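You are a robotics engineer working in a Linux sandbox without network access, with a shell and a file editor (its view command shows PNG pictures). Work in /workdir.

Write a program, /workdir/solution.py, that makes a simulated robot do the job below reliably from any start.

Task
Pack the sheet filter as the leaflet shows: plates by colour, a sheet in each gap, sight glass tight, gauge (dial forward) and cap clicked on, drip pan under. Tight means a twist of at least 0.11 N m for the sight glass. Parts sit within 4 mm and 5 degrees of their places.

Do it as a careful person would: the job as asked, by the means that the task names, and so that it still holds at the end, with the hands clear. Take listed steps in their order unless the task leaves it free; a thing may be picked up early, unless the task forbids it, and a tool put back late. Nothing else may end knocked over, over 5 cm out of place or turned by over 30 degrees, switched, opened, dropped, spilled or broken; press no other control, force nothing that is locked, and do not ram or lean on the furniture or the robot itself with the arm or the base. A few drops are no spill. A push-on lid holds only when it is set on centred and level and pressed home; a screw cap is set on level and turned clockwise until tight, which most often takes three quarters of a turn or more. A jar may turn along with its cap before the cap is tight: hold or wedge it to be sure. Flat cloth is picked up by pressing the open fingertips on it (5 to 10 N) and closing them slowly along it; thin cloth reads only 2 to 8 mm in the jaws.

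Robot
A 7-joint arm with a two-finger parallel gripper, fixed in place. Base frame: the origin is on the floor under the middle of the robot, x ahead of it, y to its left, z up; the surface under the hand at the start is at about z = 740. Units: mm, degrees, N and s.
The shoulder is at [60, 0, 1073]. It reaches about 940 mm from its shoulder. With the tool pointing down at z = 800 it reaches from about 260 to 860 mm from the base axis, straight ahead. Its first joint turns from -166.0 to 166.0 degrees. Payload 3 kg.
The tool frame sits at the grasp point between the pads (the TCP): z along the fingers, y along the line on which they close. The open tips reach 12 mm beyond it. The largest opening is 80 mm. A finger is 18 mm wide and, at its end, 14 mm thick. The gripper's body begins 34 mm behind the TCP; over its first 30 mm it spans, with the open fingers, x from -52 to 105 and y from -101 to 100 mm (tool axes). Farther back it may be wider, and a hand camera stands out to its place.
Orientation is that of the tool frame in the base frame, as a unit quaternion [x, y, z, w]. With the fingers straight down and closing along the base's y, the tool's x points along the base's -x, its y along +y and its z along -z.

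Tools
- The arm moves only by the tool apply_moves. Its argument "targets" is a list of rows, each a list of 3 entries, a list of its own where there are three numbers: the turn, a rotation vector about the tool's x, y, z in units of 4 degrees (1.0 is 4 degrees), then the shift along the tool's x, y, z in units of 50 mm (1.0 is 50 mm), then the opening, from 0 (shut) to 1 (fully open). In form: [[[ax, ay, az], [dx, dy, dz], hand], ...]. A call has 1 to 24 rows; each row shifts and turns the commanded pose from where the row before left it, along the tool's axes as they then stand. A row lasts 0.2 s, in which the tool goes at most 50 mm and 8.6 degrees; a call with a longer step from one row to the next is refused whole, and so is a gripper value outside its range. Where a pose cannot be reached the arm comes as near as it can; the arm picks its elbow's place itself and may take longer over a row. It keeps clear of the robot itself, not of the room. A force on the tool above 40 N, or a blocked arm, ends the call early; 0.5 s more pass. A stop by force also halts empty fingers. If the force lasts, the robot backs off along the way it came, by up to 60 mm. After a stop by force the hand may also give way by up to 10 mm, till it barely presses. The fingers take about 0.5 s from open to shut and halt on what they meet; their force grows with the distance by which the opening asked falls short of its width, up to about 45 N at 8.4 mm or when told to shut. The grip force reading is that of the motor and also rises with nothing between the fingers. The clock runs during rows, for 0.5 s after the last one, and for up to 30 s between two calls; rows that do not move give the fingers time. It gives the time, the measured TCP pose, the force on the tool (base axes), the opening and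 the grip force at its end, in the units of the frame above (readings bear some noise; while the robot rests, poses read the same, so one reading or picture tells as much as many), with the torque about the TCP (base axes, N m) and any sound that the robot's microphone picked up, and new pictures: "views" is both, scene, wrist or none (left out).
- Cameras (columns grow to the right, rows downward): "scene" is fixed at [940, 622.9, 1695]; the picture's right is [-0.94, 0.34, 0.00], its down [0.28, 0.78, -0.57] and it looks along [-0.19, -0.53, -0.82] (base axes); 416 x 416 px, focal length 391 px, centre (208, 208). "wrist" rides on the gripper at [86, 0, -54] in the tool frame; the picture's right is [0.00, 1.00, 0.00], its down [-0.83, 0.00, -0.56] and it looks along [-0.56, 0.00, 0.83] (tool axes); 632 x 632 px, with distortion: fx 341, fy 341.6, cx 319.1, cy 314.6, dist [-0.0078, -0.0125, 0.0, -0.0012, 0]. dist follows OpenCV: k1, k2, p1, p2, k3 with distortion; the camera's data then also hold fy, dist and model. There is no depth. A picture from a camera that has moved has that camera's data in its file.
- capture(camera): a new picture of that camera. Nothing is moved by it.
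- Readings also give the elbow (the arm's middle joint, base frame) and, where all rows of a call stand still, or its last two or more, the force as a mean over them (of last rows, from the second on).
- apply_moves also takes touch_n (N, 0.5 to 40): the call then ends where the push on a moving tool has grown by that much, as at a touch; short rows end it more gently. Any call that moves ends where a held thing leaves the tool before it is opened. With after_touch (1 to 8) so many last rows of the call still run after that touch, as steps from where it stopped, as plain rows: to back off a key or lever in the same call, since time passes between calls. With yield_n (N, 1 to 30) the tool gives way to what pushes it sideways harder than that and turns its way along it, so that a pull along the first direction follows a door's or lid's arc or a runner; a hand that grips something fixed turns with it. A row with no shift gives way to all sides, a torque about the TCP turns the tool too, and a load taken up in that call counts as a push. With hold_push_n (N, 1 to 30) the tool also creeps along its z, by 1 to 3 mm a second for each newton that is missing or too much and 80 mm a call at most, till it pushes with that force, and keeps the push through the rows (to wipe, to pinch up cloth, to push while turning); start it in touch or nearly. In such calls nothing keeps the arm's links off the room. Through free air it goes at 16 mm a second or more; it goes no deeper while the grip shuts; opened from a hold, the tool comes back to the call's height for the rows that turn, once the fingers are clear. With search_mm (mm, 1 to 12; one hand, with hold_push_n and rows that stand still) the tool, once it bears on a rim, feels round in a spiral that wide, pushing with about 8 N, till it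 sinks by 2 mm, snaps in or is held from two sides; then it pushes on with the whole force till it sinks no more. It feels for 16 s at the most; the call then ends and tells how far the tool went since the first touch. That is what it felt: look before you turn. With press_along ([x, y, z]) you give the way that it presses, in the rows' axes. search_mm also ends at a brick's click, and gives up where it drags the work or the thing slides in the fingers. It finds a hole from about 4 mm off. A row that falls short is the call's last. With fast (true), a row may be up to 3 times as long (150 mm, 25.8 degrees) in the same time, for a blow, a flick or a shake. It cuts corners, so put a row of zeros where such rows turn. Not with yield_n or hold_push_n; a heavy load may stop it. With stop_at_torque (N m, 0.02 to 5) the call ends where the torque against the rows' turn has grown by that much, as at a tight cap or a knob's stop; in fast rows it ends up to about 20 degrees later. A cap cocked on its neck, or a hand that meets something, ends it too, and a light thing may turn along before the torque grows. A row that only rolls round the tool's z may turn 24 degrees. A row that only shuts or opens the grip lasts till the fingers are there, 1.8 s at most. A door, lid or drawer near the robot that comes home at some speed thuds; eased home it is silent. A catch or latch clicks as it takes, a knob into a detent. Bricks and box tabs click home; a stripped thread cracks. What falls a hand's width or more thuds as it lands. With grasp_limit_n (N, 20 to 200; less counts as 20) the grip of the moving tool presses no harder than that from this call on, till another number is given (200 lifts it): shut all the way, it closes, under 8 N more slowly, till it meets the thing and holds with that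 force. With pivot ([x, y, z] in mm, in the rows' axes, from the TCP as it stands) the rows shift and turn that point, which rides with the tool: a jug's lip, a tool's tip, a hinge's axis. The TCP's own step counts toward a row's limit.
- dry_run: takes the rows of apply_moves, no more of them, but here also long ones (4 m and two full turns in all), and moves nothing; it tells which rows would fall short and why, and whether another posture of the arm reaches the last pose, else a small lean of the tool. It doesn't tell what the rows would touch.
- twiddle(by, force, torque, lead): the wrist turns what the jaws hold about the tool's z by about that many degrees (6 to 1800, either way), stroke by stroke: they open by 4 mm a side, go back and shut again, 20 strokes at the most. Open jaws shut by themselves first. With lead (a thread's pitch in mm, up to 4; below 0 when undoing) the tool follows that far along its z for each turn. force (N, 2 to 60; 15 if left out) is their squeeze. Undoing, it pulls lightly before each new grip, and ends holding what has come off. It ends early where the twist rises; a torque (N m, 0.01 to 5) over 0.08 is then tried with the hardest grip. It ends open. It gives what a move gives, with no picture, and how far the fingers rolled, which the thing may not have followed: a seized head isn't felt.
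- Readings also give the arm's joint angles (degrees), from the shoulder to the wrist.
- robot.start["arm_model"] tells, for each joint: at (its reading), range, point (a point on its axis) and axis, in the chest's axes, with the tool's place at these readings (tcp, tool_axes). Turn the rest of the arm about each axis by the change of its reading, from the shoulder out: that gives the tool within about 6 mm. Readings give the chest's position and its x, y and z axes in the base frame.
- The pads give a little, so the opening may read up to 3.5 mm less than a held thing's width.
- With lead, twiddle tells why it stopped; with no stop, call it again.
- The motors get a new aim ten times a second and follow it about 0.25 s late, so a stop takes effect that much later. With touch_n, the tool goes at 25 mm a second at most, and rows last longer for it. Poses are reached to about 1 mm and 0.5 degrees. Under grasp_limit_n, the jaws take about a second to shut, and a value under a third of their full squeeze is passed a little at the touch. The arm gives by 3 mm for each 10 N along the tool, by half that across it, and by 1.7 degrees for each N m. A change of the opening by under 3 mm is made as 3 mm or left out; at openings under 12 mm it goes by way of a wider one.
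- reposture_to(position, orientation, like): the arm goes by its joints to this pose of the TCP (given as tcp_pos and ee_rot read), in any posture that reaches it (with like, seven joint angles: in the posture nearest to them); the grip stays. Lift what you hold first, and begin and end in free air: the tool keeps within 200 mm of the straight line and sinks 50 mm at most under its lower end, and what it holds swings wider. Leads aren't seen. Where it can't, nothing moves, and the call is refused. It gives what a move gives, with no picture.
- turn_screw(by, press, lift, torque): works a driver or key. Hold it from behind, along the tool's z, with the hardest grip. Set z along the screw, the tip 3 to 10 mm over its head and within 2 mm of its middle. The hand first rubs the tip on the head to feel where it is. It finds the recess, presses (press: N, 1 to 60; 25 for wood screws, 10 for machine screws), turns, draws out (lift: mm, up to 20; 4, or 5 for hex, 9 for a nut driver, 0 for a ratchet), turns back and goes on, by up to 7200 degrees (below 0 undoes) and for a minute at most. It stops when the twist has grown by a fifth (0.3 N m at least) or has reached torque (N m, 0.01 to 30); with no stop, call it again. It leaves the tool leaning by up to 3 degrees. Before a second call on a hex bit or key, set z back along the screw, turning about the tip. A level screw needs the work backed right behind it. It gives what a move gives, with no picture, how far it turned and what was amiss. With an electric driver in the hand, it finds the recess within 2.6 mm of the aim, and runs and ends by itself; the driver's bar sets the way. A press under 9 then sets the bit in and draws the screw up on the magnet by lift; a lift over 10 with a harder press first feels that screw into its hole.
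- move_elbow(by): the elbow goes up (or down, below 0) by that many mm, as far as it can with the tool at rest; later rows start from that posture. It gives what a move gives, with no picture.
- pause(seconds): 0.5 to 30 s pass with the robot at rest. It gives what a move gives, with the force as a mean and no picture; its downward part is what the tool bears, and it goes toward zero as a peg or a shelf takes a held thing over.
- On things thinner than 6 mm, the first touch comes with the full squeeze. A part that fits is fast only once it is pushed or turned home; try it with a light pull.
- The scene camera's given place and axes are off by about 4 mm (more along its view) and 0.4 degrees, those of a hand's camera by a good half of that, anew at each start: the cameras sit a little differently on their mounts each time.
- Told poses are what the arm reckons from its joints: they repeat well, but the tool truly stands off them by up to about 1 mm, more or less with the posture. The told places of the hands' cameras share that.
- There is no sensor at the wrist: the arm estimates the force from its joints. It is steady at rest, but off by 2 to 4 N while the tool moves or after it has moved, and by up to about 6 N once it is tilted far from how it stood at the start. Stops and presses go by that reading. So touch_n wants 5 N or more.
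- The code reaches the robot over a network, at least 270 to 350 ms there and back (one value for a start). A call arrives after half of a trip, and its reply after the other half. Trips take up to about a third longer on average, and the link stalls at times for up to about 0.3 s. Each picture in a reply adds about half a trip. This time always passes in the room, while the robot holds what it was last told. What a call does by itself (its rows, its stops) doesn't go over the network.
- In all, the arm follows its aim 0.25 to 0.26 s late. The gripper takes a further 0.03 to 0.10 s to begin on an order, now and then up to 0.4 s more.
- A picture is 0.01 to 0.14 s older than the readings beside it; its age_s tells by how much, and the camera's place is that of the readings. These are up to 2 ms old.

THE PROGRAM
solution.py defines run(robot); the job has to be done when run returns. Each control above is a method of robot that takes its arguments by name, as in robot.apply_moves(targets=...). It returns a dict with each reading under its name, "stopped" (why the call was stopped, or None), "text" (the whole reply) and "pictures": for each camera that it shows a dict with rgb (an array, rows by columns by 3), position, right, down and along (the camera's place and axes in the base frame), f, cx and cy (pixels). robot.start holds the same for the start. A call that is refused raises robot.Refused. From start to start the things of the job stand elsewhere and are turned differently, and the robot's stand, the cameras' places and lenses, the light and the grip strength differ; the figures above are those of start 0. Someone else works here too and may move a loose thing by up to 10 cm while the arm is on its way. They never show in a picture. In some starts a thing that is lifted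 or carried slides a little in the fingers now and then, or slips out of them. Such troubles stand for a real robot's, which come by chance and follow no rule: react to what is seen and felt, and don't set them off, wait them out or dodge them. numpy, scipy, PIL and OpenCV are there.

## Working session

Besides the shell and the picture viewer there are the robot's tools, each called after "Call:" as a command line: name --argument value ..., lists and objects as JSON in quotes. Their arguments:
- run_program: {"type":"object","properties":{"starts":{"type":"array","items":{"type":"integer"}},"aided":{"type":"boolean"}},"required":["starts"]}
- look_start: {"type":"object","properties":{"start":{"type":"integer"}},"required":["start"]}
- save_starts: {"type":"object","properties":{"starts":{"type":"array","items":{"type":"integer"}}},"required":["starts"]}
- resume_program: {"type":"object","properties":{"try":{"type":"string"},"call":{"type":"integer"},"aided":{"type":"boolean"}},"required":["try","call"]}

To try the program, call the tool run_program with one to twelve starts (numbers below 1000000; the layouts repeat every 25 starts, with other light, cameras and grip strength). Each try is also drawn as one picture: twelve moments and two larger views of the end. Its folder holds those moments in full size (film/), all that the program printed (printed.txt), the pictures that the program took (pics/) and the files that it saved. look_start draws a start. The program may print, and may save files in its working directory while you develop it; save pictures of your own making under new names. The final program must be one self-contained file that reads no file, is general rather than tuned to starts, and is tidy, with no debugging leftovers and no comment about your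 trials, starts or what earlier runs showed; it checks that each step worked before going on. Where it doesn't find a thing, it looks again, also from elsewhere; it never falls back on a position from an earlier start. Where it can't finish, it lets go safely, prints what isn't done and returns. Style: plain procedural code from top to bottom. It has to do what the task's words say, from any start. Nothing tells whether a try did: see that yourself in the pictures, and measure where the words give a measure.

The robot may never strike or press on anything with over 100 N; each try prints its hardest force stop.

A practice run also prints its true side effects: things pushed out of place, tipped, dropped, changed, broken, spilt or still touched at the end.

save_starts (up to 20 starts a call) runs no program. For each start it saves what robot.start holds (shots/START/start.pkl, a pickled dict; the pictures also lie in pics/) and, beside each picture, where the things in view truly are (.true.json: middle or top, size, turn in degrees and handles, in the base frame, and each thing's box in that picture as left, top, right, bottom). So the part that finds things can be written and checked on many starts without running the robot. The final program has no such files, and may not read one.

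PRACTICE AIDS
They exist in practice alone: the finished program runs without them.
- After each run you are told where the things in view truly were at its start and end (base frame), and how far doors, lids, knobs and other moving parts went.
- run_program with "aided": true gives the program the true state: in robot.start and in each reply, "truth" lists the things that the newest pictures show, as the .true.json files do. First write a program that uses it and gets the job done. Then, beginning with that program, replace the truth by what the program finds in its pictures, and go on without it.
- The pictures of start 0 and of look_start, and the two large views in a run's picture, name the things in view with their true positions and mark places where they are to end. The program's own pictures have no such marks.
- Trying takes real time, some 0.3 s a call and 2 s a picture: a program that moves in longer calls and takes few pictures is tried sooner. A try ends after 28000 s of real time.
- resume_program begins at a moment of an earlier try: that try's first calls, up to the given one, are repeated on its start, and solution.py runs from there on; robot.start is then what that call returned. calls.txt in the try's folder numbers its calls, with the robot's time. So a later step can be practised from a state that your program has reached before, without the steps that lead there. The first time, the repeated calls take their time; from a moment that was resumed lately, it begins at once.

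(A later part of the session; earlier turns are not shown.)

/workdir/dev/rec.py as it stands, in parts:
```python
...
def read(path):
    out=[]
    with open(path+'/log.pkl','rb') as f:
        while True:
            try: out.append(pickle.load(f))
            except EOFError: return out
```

Call:
run_program --starts '[78,62,41,42,43,45,46,47]'

```text
start 78: the program ran to its end; ended at 877 s after 374 calls; force stops 0; side effects: none; picture: runs/027_start78/film.png
truly, at the start (base frame, mm): inlet plate middle [402.0, -203.0, 813.0], turned 72.0 degrees; outlet plate middle [433.0, -108.0, 813.0], turned 72.0 degrees; inlet plate middle [417.0, -156.0, 813.0], turned 72.0 degrees; outlet plate middle [448.0, -61.0, 813.0], turned 72.0 degrees; filter sheet middle [594.0, -229.0, 810.0], turned 55.0 degrees; filter sheet middle [616.0, -198.0, 810.0], turned 55.0 degrees; filter sheet middle [638.0, -167.0, 810.0], turned 55.0 degrees; filter sheet middle [660.0, -136.0, 810.0], turned 55.0 degrees; filter sheet middle [682.0, -105.0, 810.0], turned 55.0 degrees; drip pan middle [550.0, 316.0, 755.0], turned 110.0 degrees; pressure gauge middle [608.0, 497.0, 790.0], turned 101.0 degrees; sight glass middle [525.0, 492.0, 764.0], turned -58.0 degrees; vent cap middle [463.0, 470.0, 757.0], turned 101.0 degrees; leaflet middle [310.0, 383.0, 873.0], turned 91.0 degrees; fittings board middle [537.0, 484.0, 752.0], turned 101.0 degrees
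truly, at the end (base frame, mm): inlet plate middle [538.0, 96.0, 843.0], turned 90.0 degrees; outlet plate middle [540.0, 122.0, 843.0], turned 90.0 degrees; inlet plate middle [540.0, 147.0, 843.0], turned 90.0 degrees; outlet plate middle [539.0, 174.0, 843.0], turned 90.0 degrees; filter sheet middle [541.0, 188.0, 840.0], turned 90.0 degrees; filter sheet middle [540.0, 162.0, 840.0], turned 90.0 degrees; filter sheet middle [541.0, 135.0, 840.0], turned 90.0 degrees; filter sheet middle [539.0, 108.0, 840.0], turned 90.0 degrees; filter sheet middle [540.0, 83.0, 840.0], turned 90.0 degrees; drip pan middle [558.0, 135.0, 755.0], turned 90.0 degrees; pressure gauge middle [538.0, 21.0, 895.0], turned 90.0 degrees; sight glass middle [540.0, 249.0, 891.0], turned -142.0 degrees; vent cap middle [540.0, 249.0, 928.0], turned 148.0 degrees; leaflet middle [310.0, 383.0, 873.0], turned 91.0 degrees
The filter is packed.
858

start 62: the program ran to its end; ended at 721 s after 331 calls; force stops 0; side effects: none; picture: runs/027_start62/film.png
truly, at the start (base frame, mm): inlet plate middle [90.0, -528.0, 813.0], turned 27.0 degrees; outlet plate middle [179.0, -483.0, 813.0], turned 27.0 degrees; inlet plate middle [135.0, -506.0, 813.0], turned 27.0 degrees; outlet plate middle [224.0, -461.0, 813.0], turned 27.0 degrees; filter sheet middle [377.0, -729.0, 810.0], turned 34.0 degrees; filter sheet middle [408.0, -707.0, 810.0], turned 34.0 degrees; filter sheet middle [440.0, -686.0, 810.0], turned 34.0 degrees; filter sheet middle [472.0, -665.0, 810.0], turned 34.0 degrees; filter sheet middle [503.0, -644.0, 810.0], turned 34.0 degrees; drip pan middle [609.0, -314.0, 755.0], turned -92.0 degrees; pressure gauge middle [861.0, -277.0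, 790.0], turned 62.0 degrees; sight glass middle [792.0, -241.0, 787.0], turned 62.0 degrees; vent cap middle [730.0, -209.0, 757.0], turned 62.0 degrees; leaflet middle [474.0, -126.0, 873.0], turned 47.0 degrees
truly, at the end (base frame, mm): inlet plate middle [450.0, -455.0, 843.0], turned 45.0 degrees; outlet plate middle [469.0, -438.0, 843.0], turned 45.0 degrees; inlet plate middle [488.0, -419.0, 843.0], turned 45.0 degrees; outlet plate middle [505.0, -400.0, 843.0], turned 45.0 degrees; filter sheet middle [514.0, -391.0, 840.0], turned 45.0 degrees; filter sheet middle [495.0, -410.0, 840.0], turned 45.0 degrees; filter sheet middle [477.0, -428.0, 840.0], turned 45.0 degrees; filter sheet middle [459.0, -446.0, 840.0], turned 45.0 degrees; filter sheet middle [440.0, -465.0, 840.0], turned 45.0 degrees; drip pan middle [490.0, -441.0, 755.0], turned 45.0 degrees; pressure gauge middle [395.0, -507.0, 895.0], turned 45.0 degrees; sight glass middle [558.0, -347.0, 891.0], turned 166.0 degrees; vent cap middle [558.0, -347.0, 928.0], turned -27.0 degrees; leaflet middle [474.0, -126.0, 873.0], turned 47.0 degrees
The filter is packed.
686

start 41: the program ran to its end; ended at 812 s after 340 calls; force stops 0; side effects: none; picture: runs/027_start41/film.png
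truly, at the start (base frame, mm): inlet plate middle [463.0, -428.0, 813.0], turned 123.0 degrees; outlet plate middle [409.0, -343.0, 813.0], turned 123.0 degrees; inlet plate middle [436.0, -385.0, 813.0], turned 123.0 degrees; outlet plate middle [383.0, -301.0, 813.0], turned 123.0 degrees; filter sheet middle [677.0, -490.0, 810.0], turned 67.0 degrees; filter sheet middle [692.0, -455.0, 810.0], turned 67.0 degrees; filter sheet middle [707.0, -420.0, 810.0], turned 67.0 degrees; filter sheet middle [721.0, -385.0, 810.0], turned 67.0 degrees; filter sheet middle [736.0, -350.0, 810.0], turned 67.0 degrees; drip pan middle [681.0, 106.0, 755.0], turned -76.0 degrees; pressure gauge middle [675.0, 288.0, 790.0], turned 97.0 degrees; sight glass middle [599.0, 279.0, 787.0], turned 97.0 degrees; vent cap middle [534.0, 258.0, 757.0], turned -40.0 degrees; leaflet middle [377.0, 147.0, 873.0], turned 90.0 degrees
truly, at the end (base frame, mm): inlet plate middle [590.0, -154.0, 843.0], turned 91.0 degrees; outlet plate middle [589.0, -128.0, 843.0], turned 90.0 degrees; inlet plate middle [590.0, -101.0, 843.0], turned 90.0 degrees; outlet plate middle [590.0, -76.0, 843.0], turned 90.0 degrees; filter sheet middle [589.0, -168.0, 840.0], turned 90.0 degrees; filter sheet middle [590.0, -141.0, 840.0], turned 90.0 degrees; filter sheet middle [590.0, -114.0, 840.0], turned 90.0 degrees; filter sheet middle [590.0, -89.0, 840.0], turned 90.0 degrees; filter sheet middle [590.0, -62.0, 840.0], turned 90.0 degrees; drip pan middle [609.0, -114.0, 755.0], turned 90.0 degrees; pressure gauge middle [588.0, -229.0, 895.0], turned 90.0 degrees; sight glass middle [590.0, -1.0, 891.0], turned 65.0 degrees; vent cap middle [590.0, -1.0, 928.0], turned 110.0 degrees; leaflet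 middle [377.0, 147.0, 873.0], turned 90.0 degrees
The filter is packed.
772

start 42: the program ran to its end; ended at 806 s after 368 calls; force stops 0; side effects: none; picture: runs/027_start42/film.png
truly, at the start (base frame, mm): inlet plate middle [512.0, -290.0, 813.0], turned 91.0 degrees; outlet plate middle [510.0, -190.0, 813.0], turned 91.0 degrees; inlet plate middle [511.0, -240.0, 813.0], turned 91.0 degrees; outlet plate middle [510.0, -140.0, 813.0], turned 91.0 degrees; filter sheet middle [836.0, -253.0, 810.0], turned 91.0 degrees; filter sheet middle [835.0, -215.0, 810.0], turned 91.0 degrees; filter sheet middle [834.0, -177.0, 810.0], turned 91.0 degrees; filter sheet middle [834.0, -139.0, 810.0], turned 91.0 degrees; filter sheet middle [833.0, -101.0, 810.0], turned 91.0 degrees; drip pan middle [722.0, 257.0, 755.0], turned 94.0 degrees; pressure gauge middle [694.0, 375.0, 790.0], turned 75.0 degrees; sight glass middle [600.0, 386.0, 763.0], turned -106.0 degrees; vent cap middle [553.0, 414.0, 757.0], turned 75.0 degrees; leaflet middle [399.0, 246.0, 873.0], turned 91.0 degrees; fittings board middle [625.0, 394.0, 752.0], turned 75.0 degrees; oak stave middle [602.0, 531.0, 800.0], turned 90.0 degrees
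truly, at the end (base frame, mm): inlet plate middle [640.0, -3.0, 843.0], turned 90.0 degrees; outlet plate middle [640.0, 22.0, 843.0], turned 90.0 degrees; inlet plate middle [640.0, 48.0, 843.0], turned 90.0 degrees; outlet plate middle [640.0, 75.0, 843.0], turned 90.0 degrees; filter sheet middle [640.0, -17.0, 840.0], turned 90.0 degrees; filter sheet middle [640.0, 9.0, 840.0], turned 90.0 degrees; filter sheet middle [641.0, 35.0, 840.0], turned 90.0 degrees; filter sheet middle [640.0, 61.0, 840.0], turned 90.0 degrees; filter sheet middle [640.0, 87.0, 840.0], turned 90.0 degrees; drip pan middle [658.0, 35.0, 755.0], turned 90.0 degrees; pressure gauge middle [638.0, -79.0, 895.0], turned 90.0 degrees; sight glass middle [640.0, 149.0, 891.0], turned 18.0 degrees; vent cap middle [640.0, 149.0, 928.0], turned 30.0 degrees; leaflet middle [399.0, 246.0, 873.0], turned 91.0 degrees
The filter is packed.
773

start 43: the program ran to its end; ended at 765 s after 334 calls; force stops 0; side effects: none; picture: runs/027_start43/film.png
truly, at the start (base frame, mm): inlet plate middle [115.0, -517.0, 813.0], turned 41.0 degrees; outlet plate middle [190.0, -452.0, 813.0], turned 41.0 degrees; inlet plate middle [153.0, -484.0, 813.0], turned 41.0 degrees; outlet plate middle [228.0, -419.0, 813.0], turned 41.0 degrees; filter sheet middle [381.0, -603.0, 810.0], turned 25.0 degrees; filter sheet middle [415.0, -588.0, 810.0], turned 25.0 degrees; filter sheet middle [450.0, -572.0, 810.0], turned 25.0 degrees; filter sheet middle [484.0, -556.0, 810.0], turned 25.0 degrees; filter sheet middle [519.0, -540.0, 810.0], turned 25.0 degrees; drip pan middle [628.0, -243.0, 755.0], turned 73.0 degrees; pressure gauge middle [775.0, -116.0, 759.0],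 turned -95.0 degrees; sight glass middle [722.0, -104.0, 787.0], turned 59.0 degrees; vent cap middle [643.0, -62.0, 757.0], turned -173.0 degrees; leaflet middle [406.0, -109.0, 873.0], turned 45.0 degrees
truly, at the end (base frame, mm): inlet plate middle [450.0, -384.0, 843.0], turned 45.0 degrees; outlet plate middle [469.0, -368.0, 843.0], turned 45.0 degrees; inlet plate middle [487.0, -348.0, 843.0], turned 45.0 degrees; outlet plate middle [504.0, -329.0, 843.0], turned 45.0 degrees; filter sheet middle [440.0, -394.0, 840.0], turned 45.0 degrees; filter sheet middle [458.0, -375.0, 840.0], turned 45.0 degrees; filter sheet middle [477.0, -357.0, 840.0], turned 45.0 degrees; filter sheet middle [496.0, -338.0, 840.0], turned 45.0 degrees; filter sheet middle [514.0, -321.0, 840.0], turned 45.0 degrees; drip pan middle [491.0, -371.0, 755.0], turned 45.0 degrees; pressure gauge middle [395.0, -436.0, 895.0], turned 45.0 degrees; sight glass middle [558.0, -276.0, 891.0], turned 102.0 degrees; vent cap middle [558.0, -276.0, 928.0], turned 145.0 degrees; leaflet middle [406.0, -109.0, 873.0], turned 45.0 degrees
The filter is packed.
741

start 45: the program ran to its end; ended at 963 s after 440 calls; force stops 0; side effects: none; picture: runs/027_start45/film.png
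truly, at the start (base frame, mm): inlet plate middle [796.0, 316.0, 813.0], turned -106.0 degrees; outlet plate middle [769.0, 219.0, 813.0], turned -106.0 degrees; inlet plate middle [783.0, 267.0, 813.0], turned -106.0 degrees; outlet plate middle [755.0, 171.0, 813.0], turned -106.0 degrees; filter sheet middle [492.0, 266.0, 810.0], turned -105.0 degrees; filter sheet middle [482.0, 229.0, 810.0], turned -105.0 degrees; filter sheet middle [472.0, 192.0, 810.0], turned -105.0 degrees; filter sheet middle [462.0, 156.0, 810.0], turned -105.0 degrees; filter sheet middle [452.0, 119.0, 810.0], turned -105.0 degrees; drip pan middle [600.0, -219.0, 755.0], turned -94.0 degrees; pressure gauge middle [604.0, -438.0, 790.0], turned -72.0 degrees; sight glass middle [678.0, -414.0, 787.0], turned -72.0 degrees; vent cap middle [758.0, -375.0, 757.0], turned -4.0 degrees; sheet holder middle [472.0, 192.0, 757.0], turned -105.0 degrees
truly, at the end (base frame, mm): inlet plate middle [661.0, 3.0, 843.0], turned -90.0 degrees; outlet plate middle [660.0, -22.0, 843.0], turned -90.0 degrees; inlet plate middle [661.0, -49.0, 843.0], turned -90.0 degrees; outlet plate middle [660.0, -74.0, 843.0], turned -90.0 degrees; filter sheet middle [661.0, 16.0, 840.0], turned -90.0 degrees; filter sheet middle [661.0, -10.0, 840.0], turned -90.0 degrees; filter sheet middle [661.0, -36.0, 840.0], turned -90.0 degrees; filter sheet middle [660.0, -74.0, 908.0], turned 90.0 degrees; filter sheet middle [452.0, 119.0, 810.0], turned -105.0 degrees; drip pan middle [600.0, -219.0, 755.0], turned -94.0 degrees; pressure gauge middle [604.0, -438.0, 790.0], turned -72.0 degrees; sight glass middle [678.0, -414.0, 787.0], turned -72.0 degrees; vent cap middle [758.0, -375.0, 757.0],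 turned -4.0 degrees; sheet holder middle [472.0, 193.0, 757.0], turned -105.0 degrees
Stopped: the sheet 4 is not to be seen. Not done: sheet 4, sheet 5, gauge, sight glass, cap, drip pan.
937

start 46: the program ran to its end; ended at 767 s after 342 calls; force stops 0; side effects: none; picture: runs/027_start46/film.png
truly, at the start (base frame, mm): inlet plate middle [485.0, -268.0, 813.0], turned 99.0 degrees; outlet plate middle [469.0, -169.0, 813.0], turned 99.0 degrees; inlet plate middle [477.0, -218.0, 813.0], turned 99.0 degrees; outlet plate middle [460.0, -120.0, 813.0], turned 99.0 degrees; filter sheet middle [708.0, -300.0, 810.0], turned 106.0 degrees; filter sheet middle [697.0, -263.0, 810.0], turned 106.0 degrees; filter sheet middle [687.0, -227.0, 810.0], turned 106.0 degrees; filter sheet middle [677.0, -190.0, 810.0], turned 106.0 degrees; filter sheet middle [666.0, -154.0, 810.0], turned 106.0 degrees; drip pan middle [716.0, 242.0, 755.0], turned 104.0 degrees; pressure gauge middle [744.0, 382.0, 790.0], turned 88.0 degrees; sight glass middle [654.0, 398.0, 764.0], turned -16.0 degrees; vent cap middle [591.0, 404.0, 757.0], turned -30.0 degrees; plate holder middle [473.0, -194.0, 753.0], turned 99.0 degrees
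truly, at the end (base frame, mm): inlet plate middle [589.0, -3.0, 843.0], turned 90.0 degrees; outlet plate middle [588.0, 21.0, 843.0], turned 90.0 degrees; inlet plate middle [590.0, 49.0, 843.0], turned 90.0 degrees; outlet plate middle [590.0, 74.0, 843.0], turned 90.0 degrees; filter sheet middle [591.0, -17.0, 840.0], turned 90.0 degrees; filter sheet middle [590.0, 9.0, 840.0], turned 90.0 degrees; filter sheet middle [590.0, 35.0, 840.0], turned 90.0 degrees; filter sheet middle [590.0, 61.0, 840.0], turned 90.0 degrees; filter sheet middle [589.0, 86.0, 840.0], turned 90.0 degrees; drip pan middle [609.0, 34.0, 755.0], turned 90.0 degrees; pressure gauge middle [588.0, -79.0, 895.0], turned 90.0 degrees; sight glass middle [590.0, 149.0, 891.0], turned 163.0 degrees; vent cap middle [590.0, 149.0, 928.0], turned -165.0 degrees
The filter is packed.
725

start 47: the program ran to its end; ended at 1304 s after 657 calls; force stops 0; side effects: none; picture: runs/027_start47/film.png
truly, at the start (base frame, mm): inlet plate middle [256.0, -551.0, 813.0], turned 43.0 degrees; outlet plate middle [329.0, -483.0, 813.0], turned 43.0 degrees; inlet plate middle [293.0, -517.0, 813.0], turned 43.0 degrees; outlet plate middle [365.0, -449.0, 813.0], turned 43.0 degrees; filter sheet middle [312.0, -700.0, 810.0], turned 35.0 degrees; filter sheet middle [343.0, -678.0, 810.0], turned 35.0 degrees; filter sheet middle [374.0, -656.0, 810.0], turned 35.0 degrees; filter sheet middle [405.0, -634.0, 810.0], turned 35.0 degrees; filter sheet middle [436.0, -612.0, 810.0], turned 35.0 degrees; drip pan middle [743.0, -368.0, 755.0], turned 35.0 degrees; pressure gauge middle [874.0, -196.0, 790.0], turned 44.0 degrees; sight glass middle [816.0, -157.0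, 764.0], turned 30.0 degrees; vent cap middle [771.0, -91.0, 757.0], turned 44.0 degrees; leaflet middle [545.0, -104.0, 873.0], turned 44.0 degrees
truly, at the end (base frame, mm): inlet plate middle [521.0, -455.0, 843.0], turned 45.0 degrees; outlet plate middle [538.0, -436.0, 843.0], turned 45.0 degrees; inlet plate middle [558.0, -418.0, 843.0], turned 45.0 degrees; outlet plate middle [575.0, -401.0, 843.0], turned 45.0 degrees; filter sheet middle [585.0, -391.0, 840.0], turned 45.0 degrees; filter sheet middle [567.0, -409.0, 840.0], turned 45.0 degrees; filter sheet middle [548.0, -429.0, 840.0], turned 45.0 degrees; filter sheet middle [529.0, -446.0, 840.0], turned 45.0 degrees; filter sheet middle [512.0, -465.0, 840.0], turned 45.0 degrees; drip pan middle [563.0, -442.0, 755.0], turned 45.0 degrees; pressure gauge middle [466.0, -507.0, 895.0], turned 44.0 degrees; sight glass middle [629.0, -347.0, 891.0], turned -124.0 degrees; vent cap middle [629.0, -347.0, 928.0], turned 14.0 degrees; leaflet middle [545.0, -104.0, 873.0], turned 44.0 degrees
The filter is packed.
1075
```

```bash
cd /workdir; awk '/plan sheet 4/{f=1} f' runs/027_start45/log.txt | cut -c1-210 | sed -E 's/ q \[[^]]*\]//; s/mean force.*\]//' | head -50; python3 dev/sm.py 027 700
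```

```text
plan sheet 4: direct 50 best 50 of 1 here 64 there 48
  [156] 316.7 apply n2  [697.8, -35.4, 949.9] F [-0.1, 1.3, -1.2] w 24.2 0.0 
  [157] 318.9 repos n0  [497.0, 146.1, 919.2] F [-1.1, 0.9, -3.2] w 24.2 0.0
  [158] capture wrist
confirm1 sheet 4 moved [0.5 0.1] colour 0.95 0.92 [-191.3 -200.    10. ] yaw -15.1 tilt 0.0
  [159] 320.5 apply n1  [493.9, 147.8, 899.5] F [0.1, -0.5, -0.4] w 24.2 0.0
  [160] 322.5 apply n4 {'touch_n': 8} [489.4, 148.3, 870.9] F [0.1, 1.4, -0.7] w 24.2 0.0
  [161] 323.9 apply n2  [489.2, 148.3, 870.5] F [-0.2, 1.3, -0.6] w 3.4 34.2 
  [162] 326.3 apply n8  [489.4, 148.6, 1010.9] F [-0.7, -0.3, -3.3] w 2.8 33.7
  [163] 327.9 repos n0  [607.4, 64.2, 1082.4] F [-0.3, 1.5, -2.2] w 2.8 34.3
  [164] 329.7 repos n0  [686.2, -56.9, 1042.4] F [0.1, 1.0, -3.1] w 0.0 25.0 stopped: the held thing left the tool; the commanded pose is now the measured one
TROUBLE the arm was stopped on its way (the held thing left the tool; the commanded pose is now the measured one)
  [165] 330.7 apply n1  [686.2, -56.1, 1043.2] F [-0.1, 1.7, -2.6] w 0.0 24.9 
  [166] 332.2 apply n2  [686.2, -56.1, 1043.1] F [-0.1, 1.9, -2.6] w 13.0 0.0 
  [167] 333.8 apply n4  [695.0, -56.4, 1091.7] F [-1.3, 0.3, -2.6] w 13.0 0.0
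  [168] 335.6 apply n2  [695.0, -56.4, 1091.7] F [-1.4, 0.4, -2.6] w 80.0 0.0 
  [169] 342.2 repos n0  [644.0, -39.2, 1158.5] F [-0.2, 1.2, 0.0] w 80.0 0.1
  [170] capture wrist
  [171] 346.2 repos n0  [640.9, -70.2, 1157.9] F [-0.1, 1.0, 0.2] w 80.0 0.1
  [172] capture wrist
confirm2 sheet 4 moved [8.3 4.4] colour 0.79 0.40 [ 12.6  -3.8 184.7] yaw -0.6 tilt 4.9
  [173] 349.0 repos n0  [668.8, -56.8, 1232.4] F [0.1, -0.5, -1.1] w 80.0 0.0
  [174] capture wrist
sheet 4 0.37 [-14.9  98.9  20.9] yaw -166.7 tilt 20.8
off 131.2 24.8
plan sheet 4: direct 43 best 43 of 1 here 16 there 48
  [175] 354.4 apply n2  [668.6, -57.2, 1232.2] F [0.3, -0.5, -1.2] w 23.9 0.1 
  [176] 356.4 repos n0  [787.8, -20.0, 932.4] F [-0.1, 0.5, -0.7] w 23.9 0.1
  [177] capture wrist
confirm1 sheet 4 moved [0.6 0.2] colour 0.58 0.28 [-15.2  99.4  21.3] yaw 13.5 tilt 20.8
TROUBLE the sheet 4 is not where it was
  [178] 359.0 apply n4 {'touch_n': 15} [787.4, -20.0, 965.3] F [1.1, -1.0, -2.1] w 23.9 0.1
  [179] 360.4 apply n2  [787.4, -19.9, 965.0] F [1.1, -0.8, -2.3] w 80.0 0.1 
  [180] 363.1 repos n0  [767.2, -0.8, 992.3] F [0.4, 0.3, -1.8] w 80.0 0.1
  [181] capture wrist
  [182] 366.9 repos n0  [766.3, -33.1, 993.4] F [-0.3, 1.7, -0.4] w 80.0 0.2
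  [183] capture wrist
confirm2 sheet 4 moved [12.7  6.5] colour 0.36 0.34 [-20.6  88.9  26.8] yaw 9.9 tilt 26.4
  [184] 369.7 repos n0  [740.9, -16.0, 1064.0] F [-0.6, 1.7, -1.2] w 80.0 0.2
  [185] capture wrist
sheet 4 0.20 [72.4 95.2  7.6] yaw 11.6 tilt 10.3
  [186] 376.1 repos n0  [752.7, -125.0, 960.2] F [0.9, 0.1, -0.1] w 80.0 0.1
  [187] capture wrist
  [188] 378.9 repos n0  [762.2, -113.7, 960.1] F [-0.9, -0.3, -0.4] w 80.0 0.2
  [189] capture wrist
  [190] 381.6 repos n0  [757.1, -99.4, 959.9] F [0.1, -0.4, -0.5] w 80.0 0.1
  [191] capture wrist
sheet 4 0.38 [-54.8 204.    8.7] yaw 14.2 tilt 11.7
off 221.9 18.3
plan sheet 4: direct 52 best 52 of 1 here 2 there 48
## 027_start41 hand sheet 1 0.91 0.6 0.6 4.9 0.2 9.5 0.2; sheet 1 set down left 81.2; sheet 1 set down left 81.4; hand sheet 1 0.84 -0.6 0.1 -2.6 0 -5.2 -0; hand sheet 5 0.83 -0.1 0.4 5.3 0.1 12.3 0.2; sheet 5 set down left 3.8; stroke -178 to -98 grip [ 50 -3318] lean 8 o22; stroke -99 to -35 grip [0 -8119] lean 10 o36; stroke -34 to -20 grip [ 0 -102 25] lean 140 o0
## 027_start42 2 sight glass mv4.2 col0.67 sh0.84; plan sight glass: direct inf best 211 of 109 here 11 there 1; plan sight glass: direct inf best 127 of 55 here 9 there 1; hand sight glass 1 -3.7 0.2 2.3 0 -0 0.1; stroke -178 to -104 grip [-50 -3316] lean 0 o22; stroke -103 to -56 grip [0 -8118] lean 0 o36; stroke -55 to -20 grip [ 0 -101 24] lean 90 o0
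## 027_start43 gauge 0.33; plan gauge: direct inf best 259 of 193 here 26 there 275; stroke -178 to -53 grip [-12 -8641] lean 8 o60; room: drag; stroke -53 to -20 grip [ 0 -102 25] lean 140 o0
## 027_start45 gauge 0.16; gauge 0.34; STOP sheet 4  [164] stopped: the held thing left the tool; the commanded pose is now the measured one; TROUBLE the arm was stopped on its way (the held thing left the tool; the commanded pose is now the measured one); 2 sheet 4 mv8.3 col0.79 sh0.4; sheet 4 0.37; sheet 4 off 131.2 24.8; 1 sheet 4 mv0.6 col0.58 sh0.28; TROUBLE the sheet 4 is not where it was; 2 sheet 4 mv12.7 col0.36 sh0.34; sheet 4 0.20; sheet 4 0.38; sheet 4 off 221.9 18.3; 1 sheet 4 mv2.1 col0.97 sh0.41; TROUBLE the fingers missed the sheet 4; 2 sheet 4 mv5.0 col0.51 sh0.23; sheet 4 off 141.2 90.5; TROUBLE there is no way to hold the sheet 4; 2 sheet 4 mv0.9 col0.89 sh0.42; sheet 4 off 86.3 80.7; TRO
## 027_start46 filter 0.37; filter 0.39; cap 0.34; plan sight glass: direct inf best 195 of 109 here 16 there 1; plan sight glass: direct inf best 125 of 55 here 9 there 1; stroke -178 to -41 grip [-12 -9241] lean 4 o60; room: drag; stroke -42 to -20 grip [ 0 -102 25] lean 140 o0
## 027_start47 filter 0.33; filter 0.35; board 0.38; cap 0.30; 1 drip pan mv0.2 col0.13 sh0.09; TROUBLE the drip pan is not where it was; 2 drip pan mv71.9 col0.02 sh0.1; drip pan off 228.8 6.9; plan drip pan: direct inf best 170 of 33 here 56 there 7; drip pan off 319.3 134.9; 2 sight glass mv3.3 col0.51 sh0.82; plan sight glass: direct inf best 260 of 109 here 6 there 1; hand sight glass 0.67 0.7 -0.5 -0.4 -0 -5.5 -0.2; plan sight glass: direct inf best 146 of 55 here 9 there 1; stroke -177 to -166 grip [-252816] lean 4 o60; room: drag; 1 drip pan mv7.6 col0.83 sh0.86; stroke -173 to -161 grip [-253515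] lean 0 o60; room: drag; 1 drip pan mv6.5 col0.56 sh0.83; stroke -166 to -151 grip [-251416] lean 4 o60
## 027_start62 filter 0.38; filter 0.39; cap 0.37; stroke -178 to -119 grip [-50 -2617] lean 4 o22; stroke -119 to -47 grip [ -0 -8641] lean 4 o60; 1 drip pan mv33.3 col0.53 sh0.86; stroke -79 to -26 grip [ 0 -100 28] lean 30 o0; stroke -26 to -20 grip [ 0 -101 24] lean 90 o0
## 027_start78 STOP second blue  [89] 2stopped in row 4: the held thing left the tool; the commanded pose is now the measured one; TROUBLE the second blue plate slipped out of the fingers; 2 second blue plate mv10.1 col0.26 sh0.27; second blue off 252.9 16.9; sheet 3 set down left 5.9; sheet 3 off 4.3 0.3; 2 sheet 3 mv5.1 col0.11 sh0.94; 2 sight glass mv3.3 col0.54 sh0.35; plan sight glass: direct inf best 180 of 55 here 15 there 1; hand sight glass 0.62 -2 -0.4 -1 -0.1 -2.4 -0.2; 2 sight glass mv6.4 col0.62 sh0.38; 2 cap mv4.1 col0.11 sh0.14; 1 cap mv1.0 col0.04 sh0.45; stroke -178 to -44 grip [0 -8118] lean 0 o36; stroke -43 to -20 grip [0 -8121] lean 30 o36; 1 drip pan mv3.4 col0.35 sh0.59
```

```bash
cd /workdir; cat > dev/slips.py <<'EOF'
import re,glob,sys
for f in sorted(glob.glob('/workdir/runs/02[4-9]*/log.txt')+glob.glob('/workdir/runs/0[3-9]*/log.txt')):
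    L=open(f).read().split('\n'); tr=[]; name=''
    for l in L:
        m=re.match(r'plan (.*?):',l)
        if m: name=m.group(1)
        m=re.match(r'\s+\[(\d+)\] ([\d.]+) (\w+) n(\d+).*? w ([\d.]+) ([\d.]+)',l)
        if m:
            w,g=float(m[5]),float(m[6])
            if g>12: tr.append((m[3][0],w))
            else: tr=[]
            if 'left the tool' in l: print(f[14:-8],name,'LEFT',m[1],tr)
        m=re.match(r'in hand (.*?) ([\d.]+) \[(.*?)\] \[(.*?)\]',l)
        if m and len(tr)<6:
            d=[float(x) for x in m[3].split()]; r=[float(x) for x in m[4].split()]
            if max(map(abs,d))>2.5 and 'glass' not in m[1]: print(f[14:-8],m[1],m[2],d,r,' '.join(f'{a}{b}' for a,b in tr))
EOF
python3 dev/slips.py
```

```text
024_start0 sheet 1 0.95 [1.0, 0.3, 5.8] [-0.2, 10.6, 0.2] a3.0 a2.9 r2.9
024_start0 sheet 4 0.95 [1.3, 0.5, 6.7] [0.5, 10.9, -0.2] a3.0 a2.9 r2.9 r2.9
024_start14 drip pan 0.68 [-1.3, 0.1, 2.7] [0.0, 0.1, 0.1] a2.6 a2.8 r2.8 r2.8 r2.8
024_start2 sheet 4 0.95 [0.6, 0.0, 2.7] [0.0, 2.8, -0.0] a3.2 a3.2 r3.2 r3.2
025_start29 first blue plate LEFT 70 [('a', 6.8), ('a', 0.0)]
025_start29 sheet 1 0.94 [2.5, -0.0, 5.6] [0.3, 10.2, -0.4] a3.2 a3.1 r3.1
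025_start29 drip pan 0.62 [-2.0, 0.3, 9.3] [0.0, -0.1, 0.1] a2.7 a2.7 r2.7 r2.7 r2.7
025_start30 sheet 2 LEFT 117 [('a', 3.2), ('a', 0.0)]
025_start30 sheet 2 0.92 [3.0, -0.0, 10.5] [-0.1, -11.3, 0.0] a3.2 a3.0 r3.0 r3.0
025_start30 sheet 2 0.75 [-0.0, 0.1, 2.7] [-0.0, -12.5, 0.0] a3.0 a3.0 r3.0 r3.0
025_start30 drip pan 0.78 [-2.4, -0.2, 5.0] [0.1, 0.4, -0.0] a2.8 a2.8 r2.8 r2.8 r2.8
025_start33 second red plate LEFT 54 [('a', 7.0), ('a', 0.0)]
025_start33 sheet 5 0.95 [-0.6, -0.2, 3.8] [-0.1, 7.4, -0.1] a3.4 a3.4 r3.2 r3.2
026_start40 sheet 3 0.95 [-0.4, 0.2, 2.7] [0.0, 2.7, 0.0] a3.1 a3.1 r3.1 r3.1
026_start40 drip pan 0.81 [-0.4, 0.2, 5.0] [0.1, 0.0, -0.1] a2.9 a2.9 r2.6 r2.6 r2.6
027_start41 sheet 1 0.91 [0.6, 0.6, 4.9] [0.2, 9.5, 0.2] a3.1 a3.1 r3.1
027_start41 sheet 5 0.83 [-0.1, 0.4, 5.3] [0.1, 12.3, 0.2] a3.1 a3.1 r3.1 r3.1
027_start45 sheet 4 LEFT 164 [('a', 3.4), ('a', 2.8), ('r', 2.8), ('r', 0.0)]
027_start78 second blue plate LEFT 89 [('a', 6.9), ('a', 0.0)]
```

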